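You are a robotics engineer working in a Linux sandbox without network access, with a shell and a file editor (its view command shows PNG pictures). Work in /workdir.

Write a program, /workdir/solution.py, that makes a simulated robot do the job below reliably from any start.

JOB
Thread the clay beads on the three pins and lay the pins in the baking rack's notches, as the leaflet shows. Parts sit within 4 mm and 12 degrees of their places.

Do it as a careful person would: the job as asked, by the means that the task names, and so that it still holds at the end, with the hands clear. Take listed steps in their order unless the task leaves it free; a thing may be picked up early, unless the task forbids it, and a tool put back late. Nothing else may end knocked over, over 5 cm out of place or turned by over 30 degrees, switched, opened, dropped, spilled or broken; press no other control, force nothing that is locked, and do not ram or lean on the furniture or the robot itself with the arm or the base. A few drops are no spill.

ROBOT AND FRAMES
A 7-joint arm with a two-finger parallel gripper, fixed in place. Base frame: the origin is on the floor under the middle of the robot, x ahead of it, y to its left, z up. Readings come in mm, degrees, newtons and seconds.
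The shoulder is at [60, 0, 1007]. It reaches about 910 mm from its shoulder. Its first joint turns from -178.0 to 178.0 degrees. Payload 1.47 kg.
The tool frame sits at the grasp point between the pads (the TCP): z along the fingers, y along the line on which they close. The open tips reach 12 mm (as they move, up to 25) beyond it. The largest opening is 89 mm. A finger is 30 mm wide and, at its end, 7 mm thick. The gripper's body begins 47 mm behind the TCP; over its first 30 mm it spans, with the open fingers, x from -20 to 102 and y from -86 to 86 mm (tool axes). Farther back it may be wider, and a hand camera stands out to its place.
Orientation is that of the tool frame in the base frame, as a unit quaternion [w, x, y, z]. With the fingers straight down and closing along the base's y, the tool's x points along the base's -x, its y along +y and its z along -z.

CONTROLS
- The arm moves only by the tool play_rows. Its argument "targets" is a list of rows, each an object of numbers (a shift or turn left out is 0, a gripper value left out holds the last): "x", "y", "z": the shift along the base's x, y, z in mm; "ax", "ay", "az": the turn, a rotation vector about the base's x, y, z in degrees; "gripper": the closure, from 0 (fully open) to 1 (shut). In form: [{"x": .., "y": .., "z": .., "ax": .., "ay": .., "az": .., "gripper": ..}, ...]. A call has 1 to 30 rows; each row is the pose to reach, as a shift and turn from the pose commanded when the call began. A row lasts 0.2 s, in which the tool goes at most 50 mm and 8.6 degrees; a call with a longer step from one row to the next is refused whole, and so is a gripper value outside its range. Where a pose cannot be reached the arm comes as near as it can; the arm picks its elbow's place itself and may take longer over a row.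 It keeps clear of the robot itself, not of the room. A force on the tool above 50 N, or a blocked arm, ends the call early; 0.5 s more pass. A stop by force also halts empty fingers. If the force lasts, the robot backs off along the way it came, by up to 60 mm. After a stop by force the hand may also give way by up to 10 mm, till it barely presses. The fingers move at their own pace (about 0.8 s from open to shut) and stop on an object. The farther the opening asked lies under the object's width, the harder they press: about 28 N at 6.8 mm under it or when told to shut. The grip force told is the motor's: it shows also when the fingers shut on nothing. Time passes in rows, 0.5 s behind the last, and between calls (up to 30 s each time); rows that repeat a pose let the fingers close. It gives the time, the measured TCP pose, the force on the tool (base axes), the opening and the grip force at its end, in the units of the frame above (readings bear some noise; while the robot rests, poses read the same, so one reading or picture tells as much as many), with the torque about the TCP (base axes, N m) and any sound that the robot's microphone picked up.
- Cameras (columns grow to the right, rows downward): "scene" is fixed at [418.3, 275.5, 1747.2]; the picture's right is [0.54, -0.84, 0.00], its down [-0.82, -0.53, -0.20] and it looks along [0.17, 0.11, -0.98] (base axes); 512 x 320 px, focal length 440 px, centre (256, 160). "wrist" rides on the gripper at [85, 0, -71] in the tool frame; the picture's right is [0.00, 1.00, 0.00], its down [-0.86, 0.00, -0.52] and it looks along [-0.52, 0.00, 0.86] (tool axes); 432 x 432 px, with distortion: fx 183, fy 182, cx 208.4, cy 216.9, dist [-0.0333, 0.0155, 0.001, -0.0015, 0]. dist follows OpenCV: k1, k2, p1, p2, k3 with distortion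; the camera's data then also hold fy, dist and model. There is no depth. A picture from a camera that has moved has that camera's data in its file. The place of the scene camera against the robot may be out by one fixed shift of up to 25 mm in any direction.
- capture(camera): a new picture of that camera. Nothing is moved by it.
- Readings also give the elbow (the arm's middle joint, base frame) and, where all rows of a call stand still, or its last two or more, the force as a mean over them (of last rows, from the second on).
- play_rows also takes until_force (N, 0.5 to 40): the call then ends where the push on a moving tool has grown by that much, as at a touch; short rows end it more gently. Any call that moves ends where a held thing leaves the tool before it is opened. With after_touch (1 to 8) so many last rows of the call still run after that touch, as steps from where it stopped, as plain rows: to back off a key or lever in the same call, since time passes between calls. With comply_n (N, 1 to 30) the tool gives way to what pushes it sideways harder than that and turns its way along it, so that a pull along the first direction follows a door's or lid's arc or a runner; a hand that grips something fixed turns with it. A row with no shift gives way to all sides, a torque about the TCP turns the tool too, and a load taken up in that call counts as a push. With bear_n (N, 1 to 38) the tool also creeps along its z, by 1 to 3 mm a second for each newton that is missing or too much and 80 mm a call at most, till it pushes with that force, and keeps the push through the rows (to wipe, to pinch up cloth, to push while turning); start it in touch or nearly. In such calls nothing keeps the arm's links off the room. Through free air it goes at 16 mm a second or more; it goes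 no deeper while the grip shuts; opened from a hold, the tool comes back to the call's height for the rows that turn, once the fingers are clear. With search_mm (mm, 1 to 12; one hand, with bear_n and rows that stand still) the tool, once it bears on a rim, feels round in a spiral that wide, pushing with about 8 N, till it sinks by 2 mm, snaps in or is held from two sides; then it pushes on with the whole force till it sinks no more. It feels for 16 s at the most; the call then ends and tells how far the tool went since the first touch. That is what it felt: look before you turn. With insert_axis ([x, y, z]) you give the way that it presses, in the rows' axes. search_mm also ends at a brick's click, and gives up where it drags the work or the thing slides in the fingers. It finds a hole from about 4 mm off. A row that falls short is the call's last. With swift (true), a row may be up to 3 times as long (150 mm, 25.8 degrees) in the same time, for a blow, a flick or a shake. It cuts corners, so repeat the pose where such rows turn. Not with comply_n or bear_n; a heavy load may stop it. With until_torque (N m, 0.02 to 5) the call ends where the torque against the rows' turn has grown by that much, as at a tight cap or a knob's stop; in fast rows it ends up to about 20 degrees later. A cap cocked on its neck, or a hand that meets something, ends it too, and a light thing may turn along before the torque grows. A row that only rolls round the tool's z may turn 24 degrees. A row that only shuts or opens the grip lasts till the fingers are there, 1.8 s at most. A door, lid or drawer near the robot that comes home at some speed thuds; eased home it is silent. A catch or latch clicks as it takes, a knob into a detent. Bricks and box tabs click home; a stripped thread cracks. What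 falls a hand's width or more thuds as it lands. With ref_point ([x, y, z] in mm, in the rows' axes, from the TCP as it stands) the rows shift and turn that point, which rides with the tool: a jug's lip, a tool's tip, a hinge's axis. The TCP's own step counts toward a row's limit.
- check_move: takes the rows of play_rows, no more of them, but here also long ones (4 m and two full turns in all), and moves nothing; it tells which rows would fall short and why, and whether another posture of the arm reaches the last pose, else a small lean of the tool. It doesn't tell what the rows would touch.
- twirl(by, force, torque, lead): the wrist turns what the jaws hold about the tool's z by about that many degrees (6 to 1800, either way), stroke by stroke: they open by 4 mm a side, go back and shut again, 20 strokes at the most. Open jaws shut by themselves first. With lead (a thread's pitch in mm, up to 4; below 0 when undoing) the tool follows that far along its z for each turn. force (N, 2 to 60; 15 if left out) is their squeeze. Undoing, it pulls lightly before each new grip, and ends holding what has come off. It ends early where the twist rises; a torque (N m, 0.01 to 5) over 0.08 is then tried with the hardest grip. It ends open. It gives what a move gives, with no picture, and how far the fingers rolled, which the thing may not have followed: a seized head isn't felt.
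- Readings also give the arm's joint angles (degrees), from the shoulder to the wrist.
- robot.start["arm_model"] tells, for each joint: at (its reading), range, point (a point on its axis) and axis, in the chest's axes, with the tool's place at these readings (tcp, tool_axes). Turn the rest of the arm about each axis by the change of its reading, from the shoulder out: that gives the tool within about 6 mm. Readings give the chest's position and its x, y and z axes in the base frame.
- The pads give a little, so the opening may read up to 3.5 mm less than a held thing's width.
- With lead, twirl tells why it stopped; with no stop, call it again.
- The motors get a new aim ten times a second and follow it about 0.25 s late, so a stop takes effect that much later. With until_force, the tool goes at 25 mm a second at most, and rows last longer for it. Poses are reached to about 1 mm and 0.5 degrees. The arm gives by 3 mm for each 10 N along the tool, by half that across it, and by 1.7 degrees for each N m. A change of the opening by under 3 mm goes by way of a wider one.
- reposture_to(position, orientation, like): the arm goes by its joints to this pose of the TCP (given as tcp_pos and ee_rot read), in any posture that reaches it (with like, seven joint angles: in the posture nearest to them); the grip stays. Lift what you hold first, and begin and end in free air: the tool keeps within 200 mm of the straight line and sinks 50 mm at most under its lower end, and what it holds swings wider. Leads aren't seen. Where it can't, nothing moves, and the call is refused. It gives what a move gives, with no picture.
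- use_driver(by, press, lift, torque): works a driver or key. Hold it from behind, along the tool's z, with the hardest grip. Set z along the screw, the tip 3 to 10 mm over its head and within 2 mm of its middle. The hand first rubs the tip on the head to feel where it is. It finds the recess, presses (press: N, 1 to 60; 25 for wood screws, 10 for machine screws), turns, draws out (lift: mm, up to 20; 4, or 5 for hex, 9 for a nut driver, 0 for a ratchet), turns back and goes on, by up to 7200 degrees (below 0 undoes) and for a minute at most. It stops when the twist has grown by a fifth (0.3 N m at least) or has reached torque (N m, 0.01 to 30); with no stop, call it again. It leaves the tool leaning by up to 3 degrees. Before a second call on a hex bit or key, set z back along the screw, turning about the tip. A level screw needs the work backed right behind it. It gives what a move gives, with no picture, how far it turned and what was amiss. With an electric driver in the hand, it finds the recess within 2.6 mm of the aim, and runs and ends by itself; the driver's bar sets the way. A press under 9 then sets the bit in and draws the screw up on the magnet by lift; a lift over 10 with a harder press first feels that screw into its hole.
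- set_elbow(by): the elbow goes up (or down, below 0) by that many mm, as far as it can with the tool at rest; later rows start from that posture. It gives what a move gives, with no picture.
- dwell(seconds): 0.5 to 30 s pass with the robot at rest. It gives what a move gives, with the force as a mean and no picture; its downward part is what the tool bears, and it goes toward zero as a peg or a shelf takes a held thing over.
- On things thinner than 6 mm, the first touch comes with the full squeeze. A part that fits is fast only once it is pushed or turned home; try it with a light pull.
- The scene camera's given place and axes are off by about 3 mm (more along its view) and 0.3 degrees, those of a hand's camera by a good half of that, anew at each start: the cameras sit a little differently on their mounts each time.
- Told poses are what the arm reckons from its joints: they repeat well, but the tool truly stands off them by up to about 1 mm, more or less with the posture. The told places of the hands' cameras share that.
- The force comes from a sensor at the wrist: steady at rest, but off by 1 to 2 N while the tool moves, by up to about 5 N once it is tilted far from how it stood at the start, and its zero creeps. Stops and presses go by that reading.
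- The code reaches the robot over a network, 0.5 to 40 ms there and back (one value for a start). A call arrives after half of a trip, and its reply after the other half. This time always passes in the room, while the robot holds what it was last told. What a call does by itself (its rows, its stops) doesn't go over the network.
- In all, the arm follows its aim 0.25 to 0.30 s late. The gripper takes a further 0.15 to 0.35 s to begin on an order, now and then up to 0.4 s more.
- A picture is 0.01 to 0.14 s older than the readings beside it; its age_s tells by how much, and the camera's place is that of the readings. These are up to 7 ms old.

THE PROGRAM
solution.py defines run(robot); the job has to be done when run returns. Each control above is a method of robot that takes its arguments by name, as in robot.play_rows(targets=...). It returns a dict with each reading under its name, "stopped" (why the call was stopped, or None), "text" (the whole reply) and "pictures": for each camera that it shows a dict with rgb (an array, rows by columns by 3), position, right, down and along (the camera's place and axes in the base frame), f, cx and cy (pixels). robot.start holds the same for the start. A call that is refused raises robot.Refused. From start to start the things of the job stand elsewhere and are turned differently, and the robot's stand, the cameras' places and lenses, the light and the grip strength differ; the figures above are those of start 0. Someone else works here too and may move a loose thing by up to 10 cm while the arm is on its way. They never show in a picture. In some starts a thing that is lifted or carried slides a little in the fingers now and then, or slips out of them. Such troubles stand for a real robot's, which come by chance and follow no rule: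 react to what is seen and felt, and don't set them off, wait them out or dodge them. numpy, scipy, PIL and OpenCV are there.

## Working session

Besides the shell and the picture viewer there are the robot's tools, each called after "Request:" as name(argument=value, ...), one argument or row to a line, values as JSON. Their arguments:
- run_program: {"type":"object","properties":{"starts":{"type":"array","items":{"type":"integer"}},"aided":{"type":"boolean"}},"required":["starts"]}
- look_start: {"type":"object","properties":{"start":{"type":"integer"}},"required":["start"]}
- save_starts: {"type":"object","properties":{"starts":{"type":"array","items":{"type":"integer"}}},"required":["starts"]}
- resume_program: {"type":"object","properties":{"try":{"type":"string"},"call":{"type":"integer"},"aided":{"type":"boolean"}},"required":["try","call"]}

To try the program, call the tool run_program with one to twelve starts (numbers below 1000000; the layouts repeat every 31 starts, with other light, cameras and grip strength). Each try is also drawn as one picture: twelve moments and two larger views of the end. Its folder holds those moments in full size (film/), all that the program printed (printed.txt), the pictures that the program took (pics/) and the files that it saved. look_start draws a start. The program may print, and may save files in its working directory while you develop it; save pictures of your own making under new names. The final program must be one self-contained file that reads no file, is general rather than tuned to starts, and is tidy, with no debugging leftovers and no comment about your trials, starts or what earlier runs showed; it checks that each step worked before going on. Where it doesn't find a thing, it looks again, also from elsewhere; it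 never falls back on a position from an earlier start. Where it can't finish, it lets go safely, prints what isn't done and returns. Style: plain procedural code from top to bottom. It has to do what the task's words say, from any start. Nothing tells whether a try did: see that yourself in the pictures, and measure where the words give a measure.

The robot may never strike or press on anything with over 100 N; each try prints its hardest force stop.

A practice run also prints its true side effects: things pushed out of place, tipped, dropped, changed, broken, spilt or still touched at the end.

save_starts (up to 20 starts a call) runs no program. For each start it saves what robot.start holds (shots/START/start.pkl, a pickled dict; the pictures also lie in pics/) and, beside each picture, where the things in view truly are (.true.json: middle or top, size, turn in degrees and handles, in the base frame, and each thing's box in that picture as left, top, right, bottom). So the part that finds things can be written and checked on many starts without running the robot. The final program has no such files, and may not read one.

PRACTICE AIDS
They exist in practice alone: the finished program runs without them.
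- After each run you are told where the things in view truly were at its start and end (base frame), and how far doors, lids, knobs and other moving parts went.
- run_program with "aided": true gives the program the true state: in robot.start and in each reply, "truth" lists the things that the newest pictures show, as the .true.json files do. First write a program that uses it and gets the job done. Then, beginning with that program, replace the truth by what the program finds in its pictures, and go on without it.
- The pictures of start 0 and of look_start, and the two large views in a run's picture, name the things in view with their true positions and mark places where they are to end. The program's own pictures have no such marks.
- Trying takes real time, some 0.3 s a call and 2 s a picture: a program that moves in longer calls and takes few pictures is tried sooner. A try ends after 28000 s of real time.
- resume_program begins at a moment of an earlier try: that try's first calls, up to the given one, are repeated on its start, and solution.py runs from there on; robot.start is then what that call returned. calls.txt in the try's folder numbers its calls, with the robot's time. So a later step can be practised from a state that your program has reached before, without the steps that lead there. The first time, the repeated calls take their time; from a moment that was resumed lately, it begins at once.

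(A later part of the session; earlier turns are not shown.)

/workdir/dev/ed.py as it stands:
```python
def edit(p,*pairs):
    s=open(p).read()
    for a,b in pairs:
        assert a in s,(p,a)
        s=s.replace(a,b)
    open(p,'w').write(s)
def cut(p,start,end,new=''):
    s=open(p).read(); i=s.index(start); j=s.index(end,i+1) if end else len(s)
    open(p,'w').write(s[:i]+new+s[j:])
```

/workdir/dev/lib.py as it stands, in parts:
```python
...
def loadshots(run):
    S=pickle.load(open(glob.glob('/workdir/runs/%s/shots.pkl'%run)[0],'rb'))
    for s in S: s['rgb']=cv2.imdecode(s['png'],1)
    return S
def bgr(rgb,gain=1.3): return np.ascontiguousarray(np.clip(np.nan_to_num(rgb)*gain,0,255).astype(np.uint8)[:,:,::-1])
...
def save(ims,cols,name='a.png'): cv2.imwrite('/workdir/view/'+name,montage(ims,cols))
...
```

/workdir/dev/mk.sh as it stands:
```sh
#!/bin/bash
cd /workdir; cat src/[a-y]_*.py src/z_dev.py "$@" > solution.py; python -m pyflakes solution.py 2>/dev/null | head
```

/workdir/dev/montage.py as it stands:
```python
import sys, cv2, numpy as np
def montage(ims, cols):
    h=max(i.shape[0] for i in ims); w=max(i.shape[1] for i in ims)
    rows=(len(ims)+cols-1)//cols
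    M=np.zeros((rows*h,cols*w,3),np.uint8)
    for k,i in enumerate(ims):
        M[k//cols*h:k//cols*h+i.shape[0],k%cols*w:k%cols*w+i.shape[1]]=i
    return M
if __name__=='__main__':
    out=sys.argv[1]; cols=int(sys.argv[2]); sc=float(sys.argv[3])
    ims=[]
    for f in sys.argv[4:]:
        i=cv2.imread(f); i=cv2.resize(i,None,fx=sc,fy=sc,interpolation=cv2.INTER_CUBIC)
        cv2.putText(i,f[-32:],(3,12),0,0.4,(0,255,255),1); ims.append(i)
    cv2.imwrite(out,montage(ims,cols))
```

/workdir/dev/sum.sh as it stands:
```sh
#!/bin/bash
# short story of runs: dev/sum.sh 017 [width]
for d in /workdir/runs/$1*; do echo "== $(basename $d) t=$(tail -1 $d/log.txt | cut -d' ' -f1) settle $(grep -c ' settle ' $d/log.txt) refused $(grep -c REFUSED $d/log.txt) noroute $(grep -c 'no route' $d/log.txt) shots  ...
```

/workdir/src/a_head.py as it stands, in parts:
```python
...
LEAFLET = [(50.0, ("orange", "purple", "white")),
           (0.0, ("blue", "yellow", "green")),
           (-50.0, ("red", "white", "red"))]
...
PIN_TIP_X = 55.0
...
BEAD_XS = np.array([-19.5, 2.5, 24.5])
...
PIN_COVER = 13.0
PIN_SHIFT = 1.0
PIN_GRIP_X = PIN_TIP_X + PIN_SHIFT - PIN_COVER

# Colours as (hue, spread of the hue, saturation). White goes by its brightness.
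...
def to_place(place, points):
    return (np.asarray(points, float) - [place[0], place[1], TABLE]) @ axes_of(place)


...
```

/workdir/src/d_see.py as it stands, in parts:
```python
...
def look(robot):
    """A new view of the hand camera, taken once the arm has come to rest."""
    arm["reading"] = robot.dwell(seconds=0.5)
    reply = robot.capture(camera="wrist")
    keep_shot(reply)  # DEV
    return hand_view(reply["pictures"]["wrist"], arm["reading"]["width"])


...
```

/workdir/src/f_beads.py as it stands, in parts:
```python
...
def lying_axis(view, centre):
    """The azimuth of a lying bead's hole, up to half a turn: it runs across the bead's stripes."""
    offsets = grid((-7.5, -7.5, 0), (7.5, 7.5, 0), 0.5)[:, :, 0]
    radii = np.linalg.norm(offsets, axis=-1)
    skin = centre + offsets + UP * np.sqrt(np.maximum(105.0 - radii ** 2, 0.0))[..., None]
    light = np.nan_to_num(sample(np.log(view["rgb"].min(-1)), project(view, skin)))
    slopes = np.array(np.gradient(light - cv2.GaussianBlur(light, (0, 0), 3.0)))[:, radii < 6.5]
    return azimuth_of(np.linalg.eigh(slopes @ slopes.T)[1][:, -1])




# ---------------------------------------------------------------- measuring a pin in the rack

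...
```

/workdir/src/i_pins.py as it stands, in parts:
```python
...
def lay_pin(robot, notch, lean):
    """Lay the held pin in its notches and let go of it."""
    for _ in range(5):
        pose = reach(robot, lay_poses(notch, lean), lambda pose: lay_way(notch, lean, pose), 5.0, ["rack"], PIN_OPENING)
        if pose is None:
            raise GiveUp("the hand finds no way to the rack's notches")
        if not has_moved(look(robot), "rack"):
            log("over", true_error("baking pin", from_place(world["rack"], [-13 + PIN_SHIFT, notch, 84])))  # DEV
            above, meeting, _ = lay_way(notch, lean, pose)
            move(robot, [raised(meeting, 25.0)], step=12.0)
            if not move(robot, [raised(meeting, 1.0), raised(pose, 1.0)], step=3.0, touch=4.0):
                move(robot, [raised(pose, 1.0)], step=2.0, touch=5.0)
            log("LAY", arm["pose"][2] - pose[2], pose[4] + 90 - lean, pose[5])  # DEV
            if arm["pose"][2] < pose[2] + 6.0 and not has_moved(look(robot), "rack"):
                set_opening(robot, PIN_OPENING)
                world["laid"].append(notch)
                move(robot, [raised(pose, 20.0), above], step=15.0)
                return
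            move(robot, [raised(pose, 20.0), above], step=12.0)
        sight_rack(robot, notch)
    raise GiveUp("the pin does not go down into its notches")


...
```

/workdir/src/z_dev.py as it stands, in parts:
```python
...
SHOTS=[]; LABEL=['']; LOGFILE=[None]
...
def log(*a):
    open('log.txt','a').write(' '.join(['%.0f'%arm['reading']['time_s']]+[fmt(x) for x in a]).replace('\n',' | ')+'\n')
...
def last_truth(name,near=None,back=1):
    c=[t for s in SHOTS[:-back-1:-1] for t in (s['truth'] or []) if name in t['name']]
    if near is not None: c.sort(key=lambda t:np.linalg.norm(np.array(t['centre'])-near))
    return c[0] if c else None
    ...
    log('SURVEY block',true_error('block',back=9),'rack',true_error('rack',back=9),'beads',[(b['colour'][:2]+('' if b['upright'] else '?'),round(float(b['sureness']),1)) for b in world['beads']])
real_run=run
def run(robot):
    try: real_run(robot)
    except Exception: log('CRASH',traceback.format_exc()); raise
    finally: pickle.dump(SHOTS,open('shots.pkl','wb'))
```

Request:
run_program(
  starts=[4,15,2,22,20,24,26,16],
  aided=true,
)

```text
start 4: the program ran to its end; ended at 539 s after 405 calls; force stops 0; side effects: none; picture: runs/019_start4/film.png
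truly, at the start (base frame, mm): steel baking rack middle [632.0, -218.0, 763.0], turned -21.0 degrees; baking pin middle [566.0, 9.0, 818.0], turned -93.0 degrees; red clay bead middle [593.0, -65.0, 750.0], turned 28.0 degrees; white clay bead middle [414.0, -131.0, 750.0], turned -133.0 degrees; red clay bead middle [679.0, -407.0, 750.0], turned 90.0 degrees; baking pin middle [616.0, 6.0, 818.0], turned -93.0 degrees; blue clay bead middle [477.0, -233.0, 750.0], turned 148.0 degrees; yellow clay bead middle [466.0, -99.0, 750.0], turned 144.0 degrees; green clay bead middle [744.0, -237.0, 750.0], turned 73.0 degrees; baking pin middle [666.0, 4.0, 818.0], turned -93.0 degrees; orange clay bead middle [613.0, -400.0, 750.0], turned 14.0 degrees; purple clay bead middle [558.0, -441.0, 750.0], turned 56.0 degrees; white clay bead middle [461.0, -432.0, 750.0], turned -142.0 degrees; drilled pin block middle [616.0, 6.0, 754.0], turned -93.0 degrees; dark green clay log middle [541.0, 209.0, 760.0], turned -110.0 degrees; medium red clay log middle [625.0, 158.0, 760.0], turned 40.0 degrees
truly, at the end (base frame, mm): steel baking rack middle [632.0, -218.0, 763.0], turned -21.0 degrees; baking pin middle [638.0, -166.0, 774.0], turned -111.0 degrees; red clay bead middle [637.0, -273.0, 773.0], turned -111.0 degrees; white clay bead middle [618.0, -266.0, 773.0], turned -111.0 degrees; red clay bead middle [594.0, -257.0, 773.0], turned 69.0 degrees; baking pin middle [622.0, -213.0, 774.0], turned -111.0 degrees; blue clay bead middle [613.0, -210.0, 773.0], turned 69.0 degrees; yellow clay bead middle [635.0, -219.0, 773.0], turned 69.0 degrees; green clay bead middle [654.0, -226.0, 773.0], turned 69.0 degrees; baking pin middle [603.0, -260.0, 774.0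], turned -111.0 degrees; orange clay bead middle [630.0, -163.0, 773.0], turned 69.0 degrees; purple clay bead middle [653.0, -172.0, 773.0], turned 69.0 degrees; white clay bead middle [672.0, -179.0, 773.0], turned -111.0 degrees; drilled pin block middle [616.0, 7.0, 754.0], turned -93.0 degrees; bead leaflet middle [879.0, -210.0, 873.0], turned -90.0 degrees; medium red clay log middle [625.0, 158.0, 760.0], turned 40.0 degrees
Done: the pin with orange, purple, white in its notches
Done: the pin with blue, yellow, green in its notches
Done: the pin with red, white, red in its notches

start 15: the program ran to its end; ended at 674 s after 491 calls; force stops 0; side effects: none; picture: runs/019_start15/film.png
truly, at the start (base frame, mm): steel baking rack middle [613.0, -174.0, 763.0], turned -3.0 degrees; baking pin middle [623.0, 49.0, 818.0], turned -109.0 degrees; red clay bead middle [726.0, -325.0, 750.0], turned -122.0 degrees; white clay bead middle [451.0, -181.0, 750.0], turned 177.0 degrees; red clay bead middle [630.0, -350.0, 750.0], turned -121.0 degrees; baking pin middle [670.0, 33.0, 818.0], turned -109.0 degrees; blue clay bead middle [503.0, -150.0, 750.0], turned 172.0 degrees; yellow clay bead middle [723.0, -127.0, 750.0], turned 23.0 degrees; green clay bead middle [708.0, -223.0, 750.0], turned 30.0 degrees; baking pin middle [717.0, 17.0, 818.0], turned -109.0 degrees; orange clay bead middle [739.0, -68.0, 750.0], turned 165.0 degrees; purple clay bead middle [443.0, -237.0, 750.0], turned -169.0 degrees; white clay bead middle [495.0, -280.0, 750.0], turned -91.0 degrees
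truly, at the end (base frame, mm): steel baking rack middle [613.0, -174.0, 763.0], turned -3.0 degrees; baking pin middle [603.0, -124.0, 774.0], turned -92.0 degrees; red clay bead middle [590.0, -224.0, 773.0], turned -92.0 degrees; white clay bead middle [614.0, -225.0, 773.0], turned 87.0 degrees; red clay bead middle [634.0, -226.0, 773.0], turned -92.0 degrees; baking pin middle [601.0, -174.0, 774.0], turned -92.0 degrees; blue clay bead middle [592.0, -173.0, 773.0], turned -93.0 degrees; yellow clay bead middle [617.0, -174.0, 773.0], turned 88.0 degrees; green clay bead middle [637.0, -175.0, 773.0], turned 88.0 degrees; baking pin middle [599.0, -224.0, 774.0], turned -93.0 degrees; orange clay bead middle [594.0, -123.0, 773.0], turned 88.0 degrees; purple clay bead middle [618.0, -124.0, 773.0], turned -93.0 degrees; white clay bead middle [639.0, -125.0, 773.0], turned -93.0 degrees; drilled pin block middle [670.0, 33.0, 754.0], turned -108.0 degrees; bead leaflet middle [876.0, -135.0, 873.0], turned -90.0 degrees
Done: the pin with orange, purple, white in its notches
Done: the pin with blue, yellow, green in its notches
Done: the pin with red, white, red in its notches

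start 2: the program ran to its end; ended at 590 s after 477 calls; force stops 0; side effects: none; picture: runs/019_start2/film.png
truly, at the start (base frame, mm): steel baking rack middle [610.0, 63.0, 763.0], turned -95.0 degrees; baking pin middle [572.0, 165.0, 818.0], turned -90.0 degrees; red clay bead middle [569.0, -53.0, 750.0], turned -141.0 degrees; white clay bead middle [622.0, -66.0, 750.0], turned 169.0 degrees; red clay bead middle [627.0, 236.0, 750.0], turned 107.0 degrees; baking pin middle [622.0, 165.0, 818.0], turned -90.0 degrees; blue clay bead middle [648.0, -24.0, 750.0], turned 136.0 degrees; yellow clay bead middle [421.0, -203.0, 750.0], turned -93.0 degrees; green clay bead middle [555.0, -106.0, 750.0], turned -129.0 degrees; baking pin middle [672.0, 165.0, 818.0], turned -90.0 degrees; orange clay bead middle [471.0, 109.0, 750.0], turned 16.0 degrees; purple clay bead middle [463.0, 8.0, 750.0], turned 173.0 degrees; white clay bead middle [694.0, -210.0, 750.0], turned 2.0 degrees; drilled pin block middle [622.0, 165.0, 754.0], turned -90.0 degrees; dark green clay log middle [541.0, 409.0, 760.0], turned -110.0 degrees; medium red clay log middle [625.0, 358.0, 760.0], turned 40.0 degrees
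truly, at the end (base frame, mm): steel baking rack middle [610.0, 63.0, 763.0], turned -95.0 degrees; baking pin middle [661.0, 70.0, 774.0], turned 175.0 degrees; red clay bead middle [559.0, 44.0, 773.0], turned 175.0 degrees; white clay bead middle [560.0, 64.0, 773.0], turned -5.0 degrees; red clay bead middle [562.0, 88.0, 773.0], turned -5.0 degrees; baking pin middle [611.0, 74.0, 774.0], turned 175.0 degrees; blue clay bead middle [612.0, 83.0, 773.0], turned -5.0 degrees; yellow clay bead middle [610.0, 59.0, 773.0], turned 175.0 degrees; green clay bead middle [608.0, 39.0, 773.0], turned 175.0 degrees; baking pin middle [562.0, 79.0, 774.0], turned 175.0 degrees; orange clay bead middle [662.0, 79.0, 773.0], turned -5.0 degrees; purple clay bead middle [660.0, 57.0, 773.0], turned 175.0 degrees; white clay bead middle [658.0, 33.0, 773.0], turned 175.0 degrees; drilled pin block middle [622.0, 168.0, 754.0], turned -88.0 degrees; bead leaflet middle [835.0, 36.0, 873.0], turned -85.0 degrees
Done: the pin with orange, purple, white in its notches
Done: the pin with blue, yellow, green in its notches
Done: the pin with red, white, red in its notches

start 22: the program ran to its end; ended at 302 s after 212 calls; force stops 0; side effects: none; picture: runs/019_start22/film.png
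truly, at the start (base frame, mm): steel baking rack middle [599.0, -37.0, 763.0], turned 90.0 degrees; baking pin middle [572.0, 65.0, 818.0], turned -90.0 degrees; red clay bead middle [444.0, -96.0, 750.0], turned 115.0 degrees; white clay bead middle [622.0, -381.0, 750.0], turned 70.0 degrees; red clay bead middle [545.0, 126.0, 750.0], turned -131.0 degrees; baking pin middle [622.0, 65.0, 818.0], turned -90.0 degrees; blue clay bead middle [730.0, -342.0, 750.0], turned 133.0 degrees; yellow clay bead middle [634.0, -226.0, 750.0], turned -11.0 degrees; green clay bead middle [631.0, -331.0, 750.0], turned -146.0 degrees; baking pin middle [672.0, 65.0, 818.0], turned -90.0 degrees; orange clay bead middle [540.0, -215.0, 750.0], turned -145.0 degrees; purple clay bead middle [673.0, -224.0, 750.0], turned -91.0 degrees; white clay bead middle [638.0, -268.0, 750.0], turned 117.0 degrees; drilled pin block middle [622.0, 65.0, 754.0], turned -90.0 degrees
truly, at the end (base frame, mm): steel baking rack middle [598.0, -38.0, 763.0], turned 90.0 degrees; baking pin middle [434.0, -156.0, 749.0], turned -118.0 degrees; red clay bead middle [444.0, -96.0, 750.0], turned 115.0 degrees; white clay bead middle [622.0, -381.0, 750.0], turned 70.0 degrees; red clay bead middle [545.0, 126.0, 750.0], turned -131.0 degrees; baking pin middle [622.0, 65.0, 818.0], turned -90.0 degrees; blue clay bead middle [730.0, -342.0, 750.0], turned 133.0 degrees; yellow clay bead middle [634.0, -226.0, 750.0], turned -11.0 degrees; green clay bead middle [631.0, -331.0, 750.0], turned -146.0 degrees; baking pin middle [672.0, 65.0, 818.0], turned -90.0 degrees; orange clay bead middle [426.0, -152.0, 750.0], turned 74.0 degrees; purple clay bead middle [444.0, -160.0, 750.0], turned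 94.0 degrees; white clay bead middle [462.0, -169.0, 750.0], turned 66.0 degrees; drilled pin block middle [622.0, 65.0, 754.0], turned -90.0 degrees; bead leaflet middle [864.0, -35.0, 873.0], turned -90.0 degrees
Stopped: the pin does not go down into its notches
Not done: the pin with orange, purple, white in its notches
Not done: the pin with blue, yellow, green in its notches
Not done: the pin with red, white, red in its notches

start 20: the program ran to its end; ended at 543 s after 441 calls; force stops 0; side effects: none; picture: runs/019_start20/film.png
truly, at the start (base frame, mm): steel baking rack middle [662.0, 6.0, 763.0], turned -70.0 degrees; baking pin middle [554.0, 147.0, 818.0], turned -81.0 degrees; red clay bead middle [691.0, 266.0, 750.0], turned 102.0 degrees; white clay bead middle [721.0, -158.0, 750.0], turned -85.0 degrees; red clay bead middle [599.0, -231.0, 750.0], turned -60.0 degrees; baking pin middle [604.0, 155.0, 818.0], turned -81.0 degrees; blue clay bead middle [671.0, -199.0, 750.0], turned -71.0 degrees; yellow clay bead middle [425.0, -34.0, 750.0], turned 148.0 degrees; green clay bead middle [557.0, -114.0, 750.0], turned 57.0 degrees; baking pin middle [653.0, 163.0, 818.0], turned -81.0 degrees; orange clay bead middle [665.0, -277.0, 750.0], turned -101.0 degrees; purple clay bead middle [561.0, -168.0, 750.0], turned -173.0 degrees; white clay bead middle [464.0, 143.0, 750.0], turned -36.0 degrees; drilled pin block middle [604.0, 155.0, 754.0], turned -81.0 degrees
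truly, at the end (base frame, mm): steel baking rack middle [662.0, 6.0, 763.0], turned -70.0 degrees; baking pin middle [705.0, 34.0, 774.0], turned -160.0 degrees; red clay bead middle [609.0, 8.0, 773.0], turned 20.0 degrees; white clay bead middle [617.0, -15.0, 773.0], turned -160.0 degrees; red clay bead middle [624.0, -34.0, 773.0], turned -160.0 degrees; baking pin middle [659.0, 16.0, 774.0], turned -160.0 degrees; blue clay bead middle [655.0, 24.0, 773.0], turned -160.0 degrees; yellow clay bead middle [664.0, 3.0, 773.0], turned 20.0 degrees; green clay bead middle [670.0, -16.0, 773.0], turned 20.0 degrees; baking pin middle [612.0, -1.0, 774.0], turned -160.0 degrees; orange clay bead middle [702.0, 42.0, 773.0], turned -160.0 degrees; purple clay bead middle [710.0, 20.0, 773.0], turned -160.0 degrees; white clay bead middle [717.0, 1.0, 773.0], turned -160.0 degrees; drilled pin block middle [604.0, 155.0, 754.0], turned -81.0 degrees; bead leaflet middle [876.0, 15.0, 873.0], turned -90.0 degrees
Done: the pin with orange, purple, white in its notches
Done: the pin with blue, yellow, green in its notches
Done: the pin with red, white, red in its notches

start 24: the program ran to its end; ended at 589 s after 426 calls; force stops 0; side effects: none; picture: runs/019_start24/film.png
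truly, at the start (base frame, mm): steel baking rack middle [647.0, -211.0, 763.0], turned 85.0 degrees; baking pin middle [515.0, 17.0, 818.0], turned -108.0 degrees; red clay bead middle [386.0, -209.0, 750.0], turned 138.0 degrees; white clay bead middle [582.0, -349.0, 750.0], turned 155.0 degrees; red clay bead middle [457.0, -402.0, 750.0], turned 152.0 degrees; baking pin middle [562.0, 2.0, 818.0], turned -108.0 degrees; blue clay bead middle [364.0, -425.0, 750.0], turned -43.0 degrees; yellow clay bead middle [537.0, -415.0, 750.0], turned -169.0 degrees; green clay bead middle [521.0, -213.0, 750.0], turned 123.0 degrees; baking pin middle [610.0, -13.0, 818.0], turned -108.0 degrees; orange clay bead middle [489.0, -269.0, 750.0], turned 26.0 degrees; purple clay bead middle [438.0, -120.0, 750.0], turned 174.0 degrees; white clay bead middle [600.0, -399.0, 750.0], turned 172.0 degrees; drilled pin block middle [562.0, 2.0, 754.0], turned -108.0 degrees; medium red clay log middle [625.0, 158.0, 760.0], turned 40.0 degrees; dark green clay log middle [541.0, 209.0, 760.0], turned -110.0 degrees
truly, at the end (base frame, mm): steel baking rack middle [647.0, -211.0, 763.0], turned 85.0 degrees; baking pin middle [596.0, -217.0, 774.0], turned -6.0 degrees; red clay bead middle [694.0, -236.0, 773.0], turned 175.0 degrees; white clay bead middle [600.0, -182.0, 773.0], turned 174.0 degrees; red clay bead middle [698.0, -192.0, 773.0], turned 175.0 degrees; baking pin middle [645.0, -222.0, 774.0], turned -5.0 degrees; blue clay bead middle [644.0, -231.0, 773.0], turned -5.0 degrees; yellow clay bead middle [646.0, -206.0, 773.0], turned 175.0 degrees; green clay bead middle [648.0, -186.0, 773.0], turned 175.0 degrees; baking pin middle [695.0, -227.0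, 774.0], turned -5.0 degrees; orange clay bead middle [595.0, -226.0, 773.0], turned 173.0 degrees; purple clay bead middle [597.0, -202.0, 773.0], turned -6.0 degrees; white clay bead middle [696.0, -212.0, 773.0], turned -5.0 degrees; drilled pin block middle [563.0, 5.0, 754.0], turned -107.0 degrees; bead leaflet middle [875.0, -154.0, 873.0], turned -87.0 degrees; medium red clay log middle [625.0, 158.0, 760.0], turned 40.0 degrees
Done: the pin with orange, purple, white in its notches
Done: the pin with blue, yellow, green in its notches
Done: the pin with red, white, red in its notches

start 26: the program ran to its end; ended at 575 s after 445 calls; force stops 0; side effects: none; picture: runs/019_start26/film.png
truly, at the start (base frame, mm): steel baking rack middle [658.0, -200.0, 763.0], turned -84.0 degrees; baking pin middle [485.0, -17.0, 818.0], turned -98.0 degrees; red clay bead middle [723.0, -1.0, 750.0], turned -67.0 degrees; white clay bead middle [682.0, -401.0, 750.0], turned -82.0 degrees; red clay bead middle [535.0, -437.0, 750.0], turned 81.0 degrees; baking pin middle [535.0, -24.0, 818.0], turned -98.0 degrees; blue clay bead middle [643.0, -93.0, 750.0], turned -26.0 degrees; yellow clay bead middle [509.0, -150.0, 750.0], turned 162.0 degrees; green clay bead middle [700.0, -291.0, 750.0], turned 134.0 degrees; baking pin middle [584.0, -31.0, 818.0], turned -98.0 degrees; orange clay bead middle [676.0, -457.0, 750.0], turned -9.0 degrees; purple clay bead middle [608.0, -352.0, 750.0], turned -97.0 degrees; white clay bead middle [423.0, -278.0, 750.0], turned 10.0 degrees
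truly, at the end (base frame, mm): steel baking rack middle [658.0, -200.0, 763.0], turned -84.0 degrees; baking pin middle [706.0, -183.0, 774.0], turned -174.0 degrees; red clay bead middle [611.0, -228.0, 773.0], turned -174.0 degrees; white clay bead middle [710.0, -218.0, 773.0], turned -174.0 degrees; red clay bead middle [606.0, -183.0, 773.0], turned 6.0 degrees; baking pin middle [657.0, -189.0, 774.0], turned -175.0 degrees; blue clay bead middle [656.0, -180.0, 773.0], turned -175.0 degrees; yellow clay bead middle [658.0, -203.0, 773.0], turned 5.0 degrees; green clay bead middle [660.0, -223.0, 773.0], turned 5.0 degrees; baking pin middle [607.0, -192.0, 774.0], turned -174.0 degrees; orange clay bead middle [706.0, -174.0, 773.0], turned -174.0 degrees; purple clay bead middle [708.0, -198.0, 773.0], turned -174.0 degrees; white clay bead middle [609.0, -208.0, 773.0], turned -174.0 degrees; drilled pin block middle [535.0, -21.0, 754.0], turned -98.0 degrees; medium red clay log middle [625.0, 158.0, 760.0], turned 40.0 degrees
Done: the pin with orange, purple, white in its notches
Done: the pin with blue, yellow, green in its notches
Done: the pin with red, white, red in its notches

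start 16: the program ran to its end; ended at 535 s after 403 calls; force stops 0; side effects: none; picture: runs/019_start16/film.png
truly, at the start (base frame, mm): steel baking rack middle [674.0, -213.0, 763.0], turned -95.0 degrees; baking pin middle [628.0, -60.0, 818.0], turned -91.0 degrees; red clay bead middle [689.0, 23.0, 750.0], turned 80.0 degrees; white clay bead middle [594.0, -361.0, 750.0], turned -171.0 degrees; red clay bead middle [458.0, -161.0, 750.0], turned -107.0 degrees; baking pin middle [678.0, -61.0, 818.0], turned -91.0 degrees; blue clay bead middle [597.0, -318.0, 750.0], turned -159.0 degrees; yellow clay bead middle [553.0, -353.0, 750.0], turned 90.0 degrees; green clay bead middle [672.0, -313.0, 750.0], turned -35.0 degrees; baking pin middle [728.0, -62.0, 818.0], turned -91.0 degrees; orange clay bead middle [716.0, -359.0, 750.0], turned -98.0 degrees; purple clay bead middle [427.0, -291.0, 750.0], turned -94.0 degrees; white clay bead middle [501.0, -239.0, 750.0], turned -151.0 degrees
truly, at the end (base frame, mm): steel baking rack middle [674.0, -213.0, 763.0], turned -95.0 degrees; baking pin middle [726.0, -207.0, 774.0], turned 175.0 degrees; red clay bead middle [627.0, -188.0, 773.0], turned -5.0 degrees; white clay bead middle [625.0, -212.0, 773.0], turned 175.0 degrees; red clay bead middle [623.0, -232.0, 773.0], turned 175.0 degrees; baking pin middle [676.0, -202.0, 774.0], turned 175.0 degrees; blue clay bead middle [677.0, -193.0, 773.0], turned 175.0 degrees; yellow clay bead middle [674.0, -216.0, 773.0], turned -5.0 degrees; green clay bead middle [672.0, -236.0, 773.0], turned 174.0 degrees; baking pin middle [626.0, -197.0, 774.0], turned 175.0 degrees; orange clay bead middle [726.0, -198.0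, 773.0], turned 175.0 degrees; purple clay bead middle [724.0, -222.0, 773.0], turned 175.0 degrees; white clay bead middle [722.0, -242.0, 773.0], turned 175.0 degrees; drilled pin block middle [678.0, -62.0, 754.0], turned -90.0 degrees; bead leaflet middle [876.0, -185.0, 873.0], turned -90.0 degrees; medium red clay log middle [625.0, 158.0, 760.0], turned 40.0 degrees
Done: the pin with orange, purple, white in its notches
Done: the pin with blue, yellow, green in its notches
Done: the pin with red, white, red in its notches
```

```bash
cd /workdir && dev/sum.sh 019; grep -E "LAY| over " runs/019*/log.txt | cut -c10-120 | paste - - | cut -c1-140; sed -n '/grip 0.00 3/,$p' runs/019_start22/log.txt | cut -c1-220 | grep -v " leg " | head -40
```

```text
== 019_start15 t=674 settle 2 refused 9 noroute 0 shots 87 slides 9
== 019_start16 t=535 settle 6 refused 9 noroute 0 shots 69 slides 3
== 019_start2 t=590 settle 1 refused 38 noroute 3 shots 78 slides 6
== 019_start20 t=543 settle 3 refused 51 noroute 5 shots 69 slides 3
== 019_start22 t=302 settle 5 refused 3 noroute 0 shots 37 slides 0
146 SLIPPED pin time_s: 145.6 | tcp_pos: [549.5, 61.7, 967.1] | ee_rot: [-0.036, 0.792, 0.048, 0.608] | contact_force: [-0.6, -0.1, 0.2] | wrist_torque: [0.0, 0.02, 0.0] 
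292 PUT DOWN
== 019_start24 t=589 settle 4 refused 6 noroute 1 shots 75 slides 5
== 019_start26 t=575 settle 4 refused 27 noroute 12 shots 74 slides 4
207 GONE blue [642.5, -91.8, 750.0]
212 SEARCH blue
== 019_start4 t=539 settle 3 refused 13 noroute 12 shots 69 slides 3
start15/log.txt:164 over err [-0.5, 0.1, 5.0] tilt 89	start15/log.txt:168 LAY 0.99 0.00 0.00
start15/log.txt:376 over err [-0.8, -0.2, 4.0] tilt 90	start15/log.txt:380 LAY 1.09 0.00 0.00
start15/log.txt:585 over err [-1.4, -0.9, 4.0] tilt 90	start15/log.txt:588 LAY 1.10 0.00 -15.00
start16/log.txt:164 over err [0.4, 0.5, 5.0] tilt 89	start16/log.txt:167 LAY 1.00 0.00 15.00
start16/log.txt:323 over err [-0.3, 0.4, 4.0] tilt 90	start16/log.txt:326 LAY 1.07 0.00 0.00
start16/log.txt:486 over err [-0.1, 0.3, 5.0] tilt 90	start16/log.txt:490 LAY 1.02 0.00 0.00
start2/log.txt:159 over err [-0.4, -1.1, -3.0] tilt 67	start2/log.txt:164 LAY 1.19 20.00 0.00
start2/log.txt:347 over err [0.6, 0.7, 6.0] tilt 90	start2/log.txt:351 LAY 1.09 0.00 0.00
start2/log.txt:522 over err [-0.1, 0.5, 5.0] tilt 89	start2/log.txt:527 LAY 1.02 0.00 0.00
start20/log.txt:159 over err [0.0, 1.0, 4.0] tilt 90	start20/log.txt:162 LAY 1.12 0.00 0.00
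start20/log.txt:331 over err [0.3, 1.6, 4.0] tilt 90	start20/log.txt:334 LAY 1.14 0.00 0.00
start20/log.txt:494 over err [0.5, 1.1, 5.0] tilt 89	start20/log.txt:497 LAY 0.89 0.00 0.00
start22/log.txt:183 over err [7.3, -4.4, -23.0] tilt 61	start22/log.txt:190 LAY 18.09 30.00 -15.00
start22/log.txt:206 over err [11.1, 1.6, -38.0] tilt 77	start22/log.txt:212 LAY 20.19 30.00 -15.00
start22/log.txt:228 over err [11.1, 2.5, -38.0] tilt 77	start22/log.txt:234 LAY 19.89 30.00 -15.00
start22/log.txt:250 over err [11.2, 2.5, -38.0] tilt 77	start22/log.txt:256 LAY 19.69 30.00 -15.00
start22/log.txt:272 over err [12.1, 2.5, -38.0] tilt 77	start22/log.txt:279 LAY 18.09 30.00 -15.00
start24/log.txt:165 over err [-1.0, -0.2, 4.0] tilt 90	start24/log.txt:168 LAY 0.91 0.00 30.00
start24/log.txt:365 over err [-0.7, 0.1, 5.0] tilt 90	start24/log.txt:368 LAY 1.04 0.00 0.00
start24/log.txt:536 over err [0.2, 0.5, 5.0] tilt 90	start24/log.txt:540 LAY 1.04 0.00 0.00
start26/log.txt:169 over err [-0.2, 0.2, 3.0] tilt 89	start26/log.txt:173 LAY 1.07 0.00 15.00
start26/log.txt:336 over err [-1.2, -0.8, 4.0] tilt 90	start26/log.txt:340 LAY 1.07 0.00 0.00
start26/log.txt:521 over err [-0.4, -1.6, 4.0] tilt 89	start26/log.txt:526 LAY 1.07 0.00 0.00
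start4/log.txt:160 over err [-0.0, -2.0, -1.0] tilt 80	start4/log.txt:164 LAY 1.09 10.00 0.00
start4/log.txt:334 over err [-1.0, -1.6, 0.0] tilt 79	start4/log.txt:338 LAY 1.12 10.00 0.00
start4/log.txt:490 over err [0.2, -1.4, 0.0] tilt 80	start4/log.txt:495 LAY 0.92 10.00 0.00
144 grip 0.00 3.60 24.90 [-0.2, -0.1, 0.1]
146 at [549.9, 61.7, 966.9, 7.2, 75.0, 0.0] [-0.4, -0.0, 0.2, -0.3, 0.0, -0.1] [8.0, 11.0, -0.0, 160.0, 1.0, -66.0, -0.0] [-0.6, -0.1, 0.2] 0.00 
146 SLIPPED pin time_s: 145.6 | tcp_pos: [549.5, 61.7, 967.1] | ee_rot: [-0.036, 0.792, 0.048, 0.608] | contact_force: [-0.6, -0.1, 0.2] | wrist_torque: [0.0, 0.02, 0.0] | width: 0.0 | gripper_force: 22.9 | joint angles:
147 grip 38.00 38.00 0.10 [-0.5, 0.1, -0.1]
150 at [479.6, -88.0, 920.0, -11.8, 11.0, 0.0] [0.4, 0.1, 0.4, -0.2, 0.1, -0.2] [-11.0, -12.0, -0.0, 141.0, -0.0, 40.0, 0.0] [0.1, 0.1, 0.1] 38.00 
151 at [479.6, -88.0, 838.4, -11.8, 11.0, 0.0] [0.3, -0.3, 0.0, -0.2, -0.0, -0.2] [-11.0, -1.0, -0.0, 146.0, -0.0, 24.0, 1.0] [-0.3, 0.2, -0.1] 38.00 
151 reached [479.6, -88.0, 838.4, -11.8, 11.0, 0.0] 37.09
152 shot 18 sight_rack<move_pin
152 still rack [-0.1, 0.2, -0.1] 0.44 err [-0.8, -0.6, -0.2]
153 at [478.6, 15.1, 838.4, 2.1, 11.0, 0.0] [0.1, 0.9, 0.2, -0.1, 0.1, -0.1] [-4.0, -3.0, 6.0, 148.0, 1.0, 24.0, -0.0] [0.5, -0.1, 0.3] 38.00 
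153 reached [478.6, 15.1, 838.4, 2.1, 11.0, 0.0] 40.00
154 shot 19 sight_rack<move_pin
154 still rack [0.3, -0.3, -0.2] 0.35 err [-0.8, -0.6, -0.2]
154 rack [598.4, -37.5, 89.9] err [-0.6, -0.5, -0.1]
157 at [534.4, 146.8, 931.3, -32.9, 45.0, 0.0] [0.0, 0.4, 0.3, -0.1, -0.0, 0.1] [5.0, -1.0, 25.0, 134.0, -64.0, 43.0, 110.0] [-0.1, 0.0, 0.3] 38.00 
157 reached [566.4, 68.0, 906.3, -32.9, 45.0, 0.0] 19.42
158 shot 20 sight_pin<take_pin
158 still block [-0.4, 0.2, -0.2] 0.25 err [0.4, -0.5, 0.4]
160 at [481.5, 64.8, 931.3, -32.9, 45.0, 0.0] [0.0, -0.0, -0.2, 0.0, -0.0, 0.0] [1.0, -18.0, 18.0, 152.0, -64.0, 32.0, 105.0] [-0.5, -0.2, 0.0] 38.00 
161 shot 21 sight_pin<take_pin
161 still block [-0.2, 0.1, -0.2] 0.46 err [0.4, -0.5, 0.4]
161 wire [2.2, 6.2, 0.0] -0.08 err [7.1, 1.5, -18.0] tilt 0
162 grip 20.00 19.90 0.00 [-0.1, 0.2, -0.1]
165 at [510.0, 56.6, 980.0, 7.2, 75.0, 0.0] [-0.4, 0.2, -0.2, 0.0, 0.0, -0.0] [1.0, 3.0, 7.0, 168.0, 0.0, -66.0, -0.0] [-0.4, -0.3, -0.1] 19.90 
166 at [510.0, 56.6, 916.9, 7.2, 75.0, 0.0] [0.3, 0.1, 0.4, 0.0, 0.1, -0.0] [7.0, 23.0, 0.0, 164.0, 0.0, -82.0, -0.0] [-0.5, -0.3, 0.3] 19.90 
166 reached [559.6, 62.9, 891.9, 7.2, 75.0, 0.0] 34.38
169 at [559.6, 62.9, 891.9, 7.2, 75.0, 0.0] [-0.3, 0.4, 0.4, -0.1, 0.1, -0.1] [7.0, 31.0, 0.0, 154.0, 0.0, -80.0, -0.0] [-0.7, -0.1, 0.1] 19.90 
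171 grip 0.00 3.60 25.40 [-0.1, -0.6, 6.0]
173 at [549.7, 61.6, 966.9, 7.2, 75.0, 0.0] [-0.7, 0.1, -0.5, 0.0, 0.1, -0.0] [7.0, 11.0, 0.0, 160.0, 0.0, -67.0, -0.0] [-0.6, 0.2, -0.6] 3.60 
174 at [549.5, 61.7, 1040.0, 7.2, 75.0, -0.0] [0.3, -0.2, -0.1, -0.0, 0.1, -0.1] [7.0, -7.0, 0.0, 161.0, 0.0, -49.0, -0.0] [-0.4, 0.1, 0.3] 3.60 
174 REFUSED [575.9, 65.0, 985.0, 7.2, 0.0, 0.0] it found no way there; nothing moved
176 at [623.3, 71.4, 966.2, 7.2, 26.3, 0.0] [0.3, 0.3, -0.1, -0.0, -0.2, 0.0] [8.0, 3.0, -0.0, 123.0, 0.0, 27.0, -0.0] [-0.1, 0.0, -0.6] 3.60 
178 at [575.9, 65.0, 985.0, 7.2, 0.0, 0.0] [0.6, 0.1, 0.9, 0.0, 0.2, -0.0] [8.0, 9.0, -0.0, 103.0, 0.0, 68.0, 0.0] [-0.2, 0.0, 0.2] 3.60 
178 reached [575.9, 65.0, 985.0, 7.2, 0.0, 0.0] 79.88
181 at [532.7, 4.9, 920.0, 89.9, 15.0, -15.0] [-0.3, 0.0, 0.7, -0.2, -0.1, 0.2] [3.0, -4.0, -7.0, 134.0, 25.0, 39.0, -114.0] [-0.1, 0.3, -0.2] 3.60 
182 at [532.7, 4.9, 878.0, 89.9, 15.0, -15.0] [-0.2, 0.3, 0.4, -0.1, 0.0, 0.0] [4.0, 1.0, -7.0, 136.0, 31.0, 33.0, -120.0] [-0.3, 0.1, 0.0] 3.60 
182 reached [543.3, 15.7, 793.6, 89.8, 15.0, -15.0] 8.09
183 shot 22 lay_pin<move_pin
183 still rack [-0.3, 0.6, -0.4] 0.33 err [-0.6, -0.5, -0.1]
183 over err [7.3, -4.4, -23.0] tilt 61
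```

```bash
cd /workdir && grep -E " laid |SLIDE" runs/019_start15/log.txt | cut -c1-150; grep -h -E "REFUSED|no route|reached" runs/019_start20/log.txt | cut -c1-70 | sed -n 8,50p
```

```text
180 laid 50.00 2.00 0.96 [-19.6, 0.6, 21.0, 9.5] [-20.8, -0.5, 19.9, 9.3] true [1.4] [-20.6, -0.6, 19.4]
183 SLIDE 10.24 20.50 4.26
198 laid 50.00 3.29 0.94 [-18.5, 4.5, 25.0, 9.4] [-19.8, 3.2, 23.8, 9.4] true [2.4] [-19.6, 3.4, 23.5]
201 SLIDE -61.21 12.00 -2.29
216 laid 50.00 0.17 0.97 [-21.4, 1.4, 22.1, 9.2] [-22.5, 0.3, 21.1, 9.5] true [-0.7] [-21.6, 0.4, 21.4]
220 SLIDE 11.20 20.50 2.38
235 laid 50.00 1.25 0.97 [-20.4, 4.0, 24.8, 9.3] [-22.1, 2.4, 23.1, 9.4] true [0.3] [-21.6, 2.4, 23.4]
392 laid 0.00 2.33 0.94 [-19.5, 0.7, 21.0, 9.5] [-20.5, -0.3, 20.0, 9.2] true [2.0] [-20.0, 0.0, 20.0]
396 SLIDE 10.33 20.50 4.33
412 laid 0.00 3.54 0.93 [-18.1, 5.5, 25.6, 9.3] [-19.8, 4.0, 24.3, 9.1] true [3.0] [-19.0, 5.0, 25.0]
415 SLIDE -60.96 12.00 -2.54
431 laid 0.00 0.63 0.94 [-20.9, 2.6, 23.0, 9.4] [-22.6, 1.0, 21.4, 9.2] true [0.0] [-22.0, 2.0, 22.0]
435 SLIDE 12.02 20.50 1.79
450 laid 0.00 1.08 0.94 [-20.6, 4.2, 24.6, 9.3] [-22.1, 3.0, 23.3, 9.1] true [1.0] [-21.0, 4.0, 24.0]
600 laid -50.00 2.38 0.93 [-19.2, 1.1, 21.2, 9.1] [-20.4, -0.0, 20.3, 9.6] true [2.6] [-19.4, 0.6, 20.6]
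604 SLIDE 10.63 20.50 4.06
619 laid -50.00 3.92 0.95 [-17.9, 5.3, 25.5, 9.0] [-19.4, 3.9, 24.1, 9.5] true [3.6] [-18.4, 4.7, 24.7]
623 SLIDE -60.58 12.00 -2.92
639 laid -50.00 0.99 0.95 [-20.5, 2.5, 22.9, 9.4] [-22.0, 1.1, 21.6, 9.6] true [0.6] [-20.4, 1.6, 22.6]
643 SLIDE 12.02 20.50 1.97
659 laid -50.00 1.06 0.95 [-20.5, 3.9, 24.2, 9.0] [-21.9, 2.5, 23.0, 9.6] true [1.6] [-20.4, 3.7, 23.7]
665 laid 50.00 1.00 0.96 [-20.6, 3.6, 24.5, 9.3] [-21.8, 2.5, 23.4, 9.5] true [0.4] [-21.6, 2.4, 23.4]
671 laid 0.00 0.83 0.94 [-20.8, 4.1, 24.5, 9.5] [-22.2, 2.9, 23.2, 9.2] true [1.0] [-21.0, 4.0, 24.0]
75 REFUSED [504.4, 224.0, 931.3, -23.3, 45.0, 0.0] it found no way the
75 REFUSED [614.5, 121.6, 978.9, -16.9, 52.6, 6.3] it found no way the
75 REFUSED [504.4, 224.0, 980.0, -23.3, 45.0, 0.0] it found no way the
75 REFUSED [621.3, 117.4, 1021.8, -17.4, 55.7, 5.8] it found no way th
75 REFUSED [504.4, 224.0, 980.0, -23.3, 45.0, 0.0] it found no way the
75 REFUSED [621.3, 117.4, 1021.8, -17.4, 55.7, 5.8] it found no way th
75 REFUSED [492.2, 214.0, 931.3, -13.3, 45.0, 0.0] it found no way the
75 REFUSED [589.9, 119.0, 974.2, -10.3, 51.5, 4.7] it found no way the
75 REFUSED [492.2, 214.0, 980.0, -13.3, 45.0, 0.0] it found no way the
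75 REFUSED [597.3, 116.5, 1018.3, -10.8, 54.7, 4.1] it found no way th
75 REFUSED [492.2, 214.0, 980.0, -13.3, 45.0, 0.0] it found no way the
75 REFUSED [597.3, 116.5, 1018.3, -10.8, 54.7, 4.1] it found no way th
75 REFUSED [518.3, 231.8, 931.3, -33.3, 45.0, 0.0] it found no way the
75 REFUSED [658.2, 55.5, 997.1, -19.0, 55.5, 7.5] it found no way ther
75 REFUSED [518.3, 231.8, 980.0, -33.3, 45.0, 0.0] it found no way the
75 REFUSED [665.0, 50.4, 1031.9, -19.4, 58.7, 6.7] it found no way the
75 REFUSED [518.3, 231.8, 980.0, -33.3, 45.0, 0.0] it found no way the
75 REFUSED [665.0, 50.4, 1031.9, -19.4, 58.7, 6.7] it found no way the
75 no route [481.9, 202.0, 931.3, -3.3, 45.0, 0.0] False
78 reached [550.8, 143.8, 906.3, 46.7, 45.0, 0.0] 18.25
98 reached [458.2, 142.6, 770.3, 19.7, 45.0, 0.0] 39.96
105 REFUSED [503.0, 224.6, 931.3, -23.2, 45.0, 0.0] it found no way th
106 REFUSED [503.0, 224.6, 931.3, -23.2, 45.0, 0.0] it found no way th
106 REFUSED [437.7, 256.3, 831.3, 0.1, 22.4, 2.8] it found no way ther
106 REFUSED [434.8, 243.5, 920.0, 14.5, 27.4, 12.5] it found no way th
106 REFUSED [434.8, 243.5, 920.0, 14.5, 27.4, 12.5] it found no way th
106 REFUSED [490.7, 214.5, 931.3, -13.2, 45.0, 0.0] it found no way th
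106 REFUSED [444.1, 242.5, 858.2, -0.0, 28.2, 1.3] it found no way the
106 REFUSED [434.8, 243.5, 920.0, 14.5, 27.4, 12.5] it found no way th
106 REFUSED [434.8, 243.5, 920.0, 14.5, 27.4, 12.5] it found no way th
106 REFUSED [516.8, 232.4, 931.3, -33.2, 45.0, 0.0] it found no way th
106 REFUSED [448.2, 260.2, 825.0, -4.5, 20.7, 1.4] it found no way the
106 REFUSED [434.8, 243.5, 920.0, 14.5, 27.4, 12.5] it found no way th
106 REFUSED [434.8, 243.5, 920.0, 14.5, 27.4, 12.5] it found no way th
106 no route [480.4, 202.5, 931.3, -3.2, 45.0, 0.0] False
106 REFUSED [466.3, 127.0, 931.3, 46.8, 45.0, 0.0] it found no way the
110 reached [549.5, 144.4, 906.3, 46.8, 45.0, 0.0] 18.22
127 reached [625.5, 53.5, 838.4, 27.8, 11.0, 0.0] 25.07
131 reached [662.7, -47.6, 838.4, 17.7, 11.0, 0.0] 25.07
135 reached [547.7, 152.1, 906.3, -23.2, 45.0, 0.0] 19.63
143 reached [543.4, 144.8, 891.9, 16.7, 75.0, 0.0] 34.76
151 REFUSED [558.2, 149.1, 985.0, 16.7, 0.0, 0.0] it found no way ther
155 reached [558.2, 149.1, 985.0, 16.7, 0.0, 0.0] 80.45
```

```bash
cd /workdir && grep -l SLIPPED runs/*/log.txt; python - <<'EOF'
exec(open('/workdir/dev/lib.py').read())
S=loadshots('019_start22')
for k in (16,17,18,19,20,21):
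    s=S[k]; print(k,s['label'],s['time'],[(t['name'][:8],t['centre'],t['tilt']) for t in s['truth'] if ('pin' in t['name'] or 'clay bead' in t['name']) and np.linalg.norm(np.array(t['centre'][:2])-[572,65])<25])
save([cv2.resize(bgr(S[k]['rgb'],1.0),(540,540)) for k in (17,21)],2)
EOF
```

```text
runs/019_start22/log.txt
16 sight_pin<take_pin 130.9 [('baking p', [572.0, 65.0, 818.0], 0), ('orange c', [572.0, 64.0, 809.0], 0), ('purple c', [572.0, 66.0, 829.0], 0), ('white cl', [572.0, 65.0, 849.0], 0)]
17 sight_pin<take_pin 133.4 [('baking p', [572.0, 65.0, 818.0], 0), ('orange c', [572.0, 64.0, 809.0], 0), ('purple c', [572.0, 66.0, 829.0], 0), ('white cl', [572.0, 65.0, 849.0], 0)]
18 sight_rack<move_pin 152.0 [('baking p', [565.0, 63.0, 836.0], 0), ('orange c', [565.0, 63.0, 827.0], 0), ('purple c', [565.0, 63.0, 847.0], 0), ('white cl', [566.0, 64.0, 867.0], 0)]
19 sight_rack<move_pin 154.2 [('baking p', [565.0, 63.0, 836.0], 0), ('orange c', [565.0, 63.0, 827.0], 0), ('purple c', [565.0, 63.0, 847.0], 0), ('white cl', [566.0, 64.0, 867.0], 0)]
20 sight_pin<take_pin 158.3 [('baking p', [565.0, 63.0, 836.0], 0), ('orange c', [565.0, 63.0, 827.0], 0), ('purple c', [565.0, 63.0, 847.0], 0), ('white cl', [566.0, 64.0, 867.0], 0)]
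21 sight_pin<take_pin 160.7 [('baking p', [565.0, 63.0, 836.0], 0), ('orange c', [565.0, 63.0, 827.0], 0), ('purple c', [565.0, 63.0, 847.0], 0), ('white cl', [566.0, 64.0, 867.0], 0)]
```

```bash
cd /workdir && cat > /tmp/p.py <<'EOF'
exec(open('/workdir/dev/ed.py').read())
edit('src/a_head.py',("PIN_GRIP_X = PIN_TIP_X + PIN_SHIFT - PIN_COVER\n","PIN_GRIP_X = PIN_TIP_X - PIN_COVER\n"))
edit('src/f_beads.py',("[:, -1])\n\n\n\n\n","[:, -1])\n\n\n"))
edit('src/i_pins.py',("[-13 + PIN_SHIFT, notch, 84]","[-13, notch, 79]"))
edit('src/z_dev.py',("""    try: real_run(robot)
""","""    try:
        real_run(robot)
        if robot.start.get('truth'): judge(robot)
"""),("real_run=run\n","""def judge(robot):
    look(robot); t=last_truth('rack',back=4)
    if t is None: return log('JUDGE no rack')
    seen={}
    for s in SHOTS[-3:]:
        for u in s['truth']:
            p=to_place([*t['centre'][:2],t['yaw']],u['centre']); seen[(u['name'],round(p[1]/50),round(p[0]/22) if 'clay' in u['name'] else 0)]=p
    worst=0
    for y,cols in LEAFLET:
        for name,goal in [('baking pin',(-13,y,34))]+[(c+' clay bead',(x,y,33)) for c,x in zip(cols,BEAD_XS)]:
            worst=max(worst,min([np.linalg.norm(p-goal) for k,p in seen.items() if k[0]==name],default=99))
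    log('JUDGE','OK' if worst<4 else 'BAD',float(worst))
real_run=run
"""))
edit('dev/sum.sh',('"MOVED|','"JUDGE|MOVED|'))
EOF
python /tmp/p.py && dev/mk.sh; grep -l -E "\] 0\.00 $" runs/*/log.txt runs/*/printed.txt
```

```text
runs/019_start22/log.txt
```

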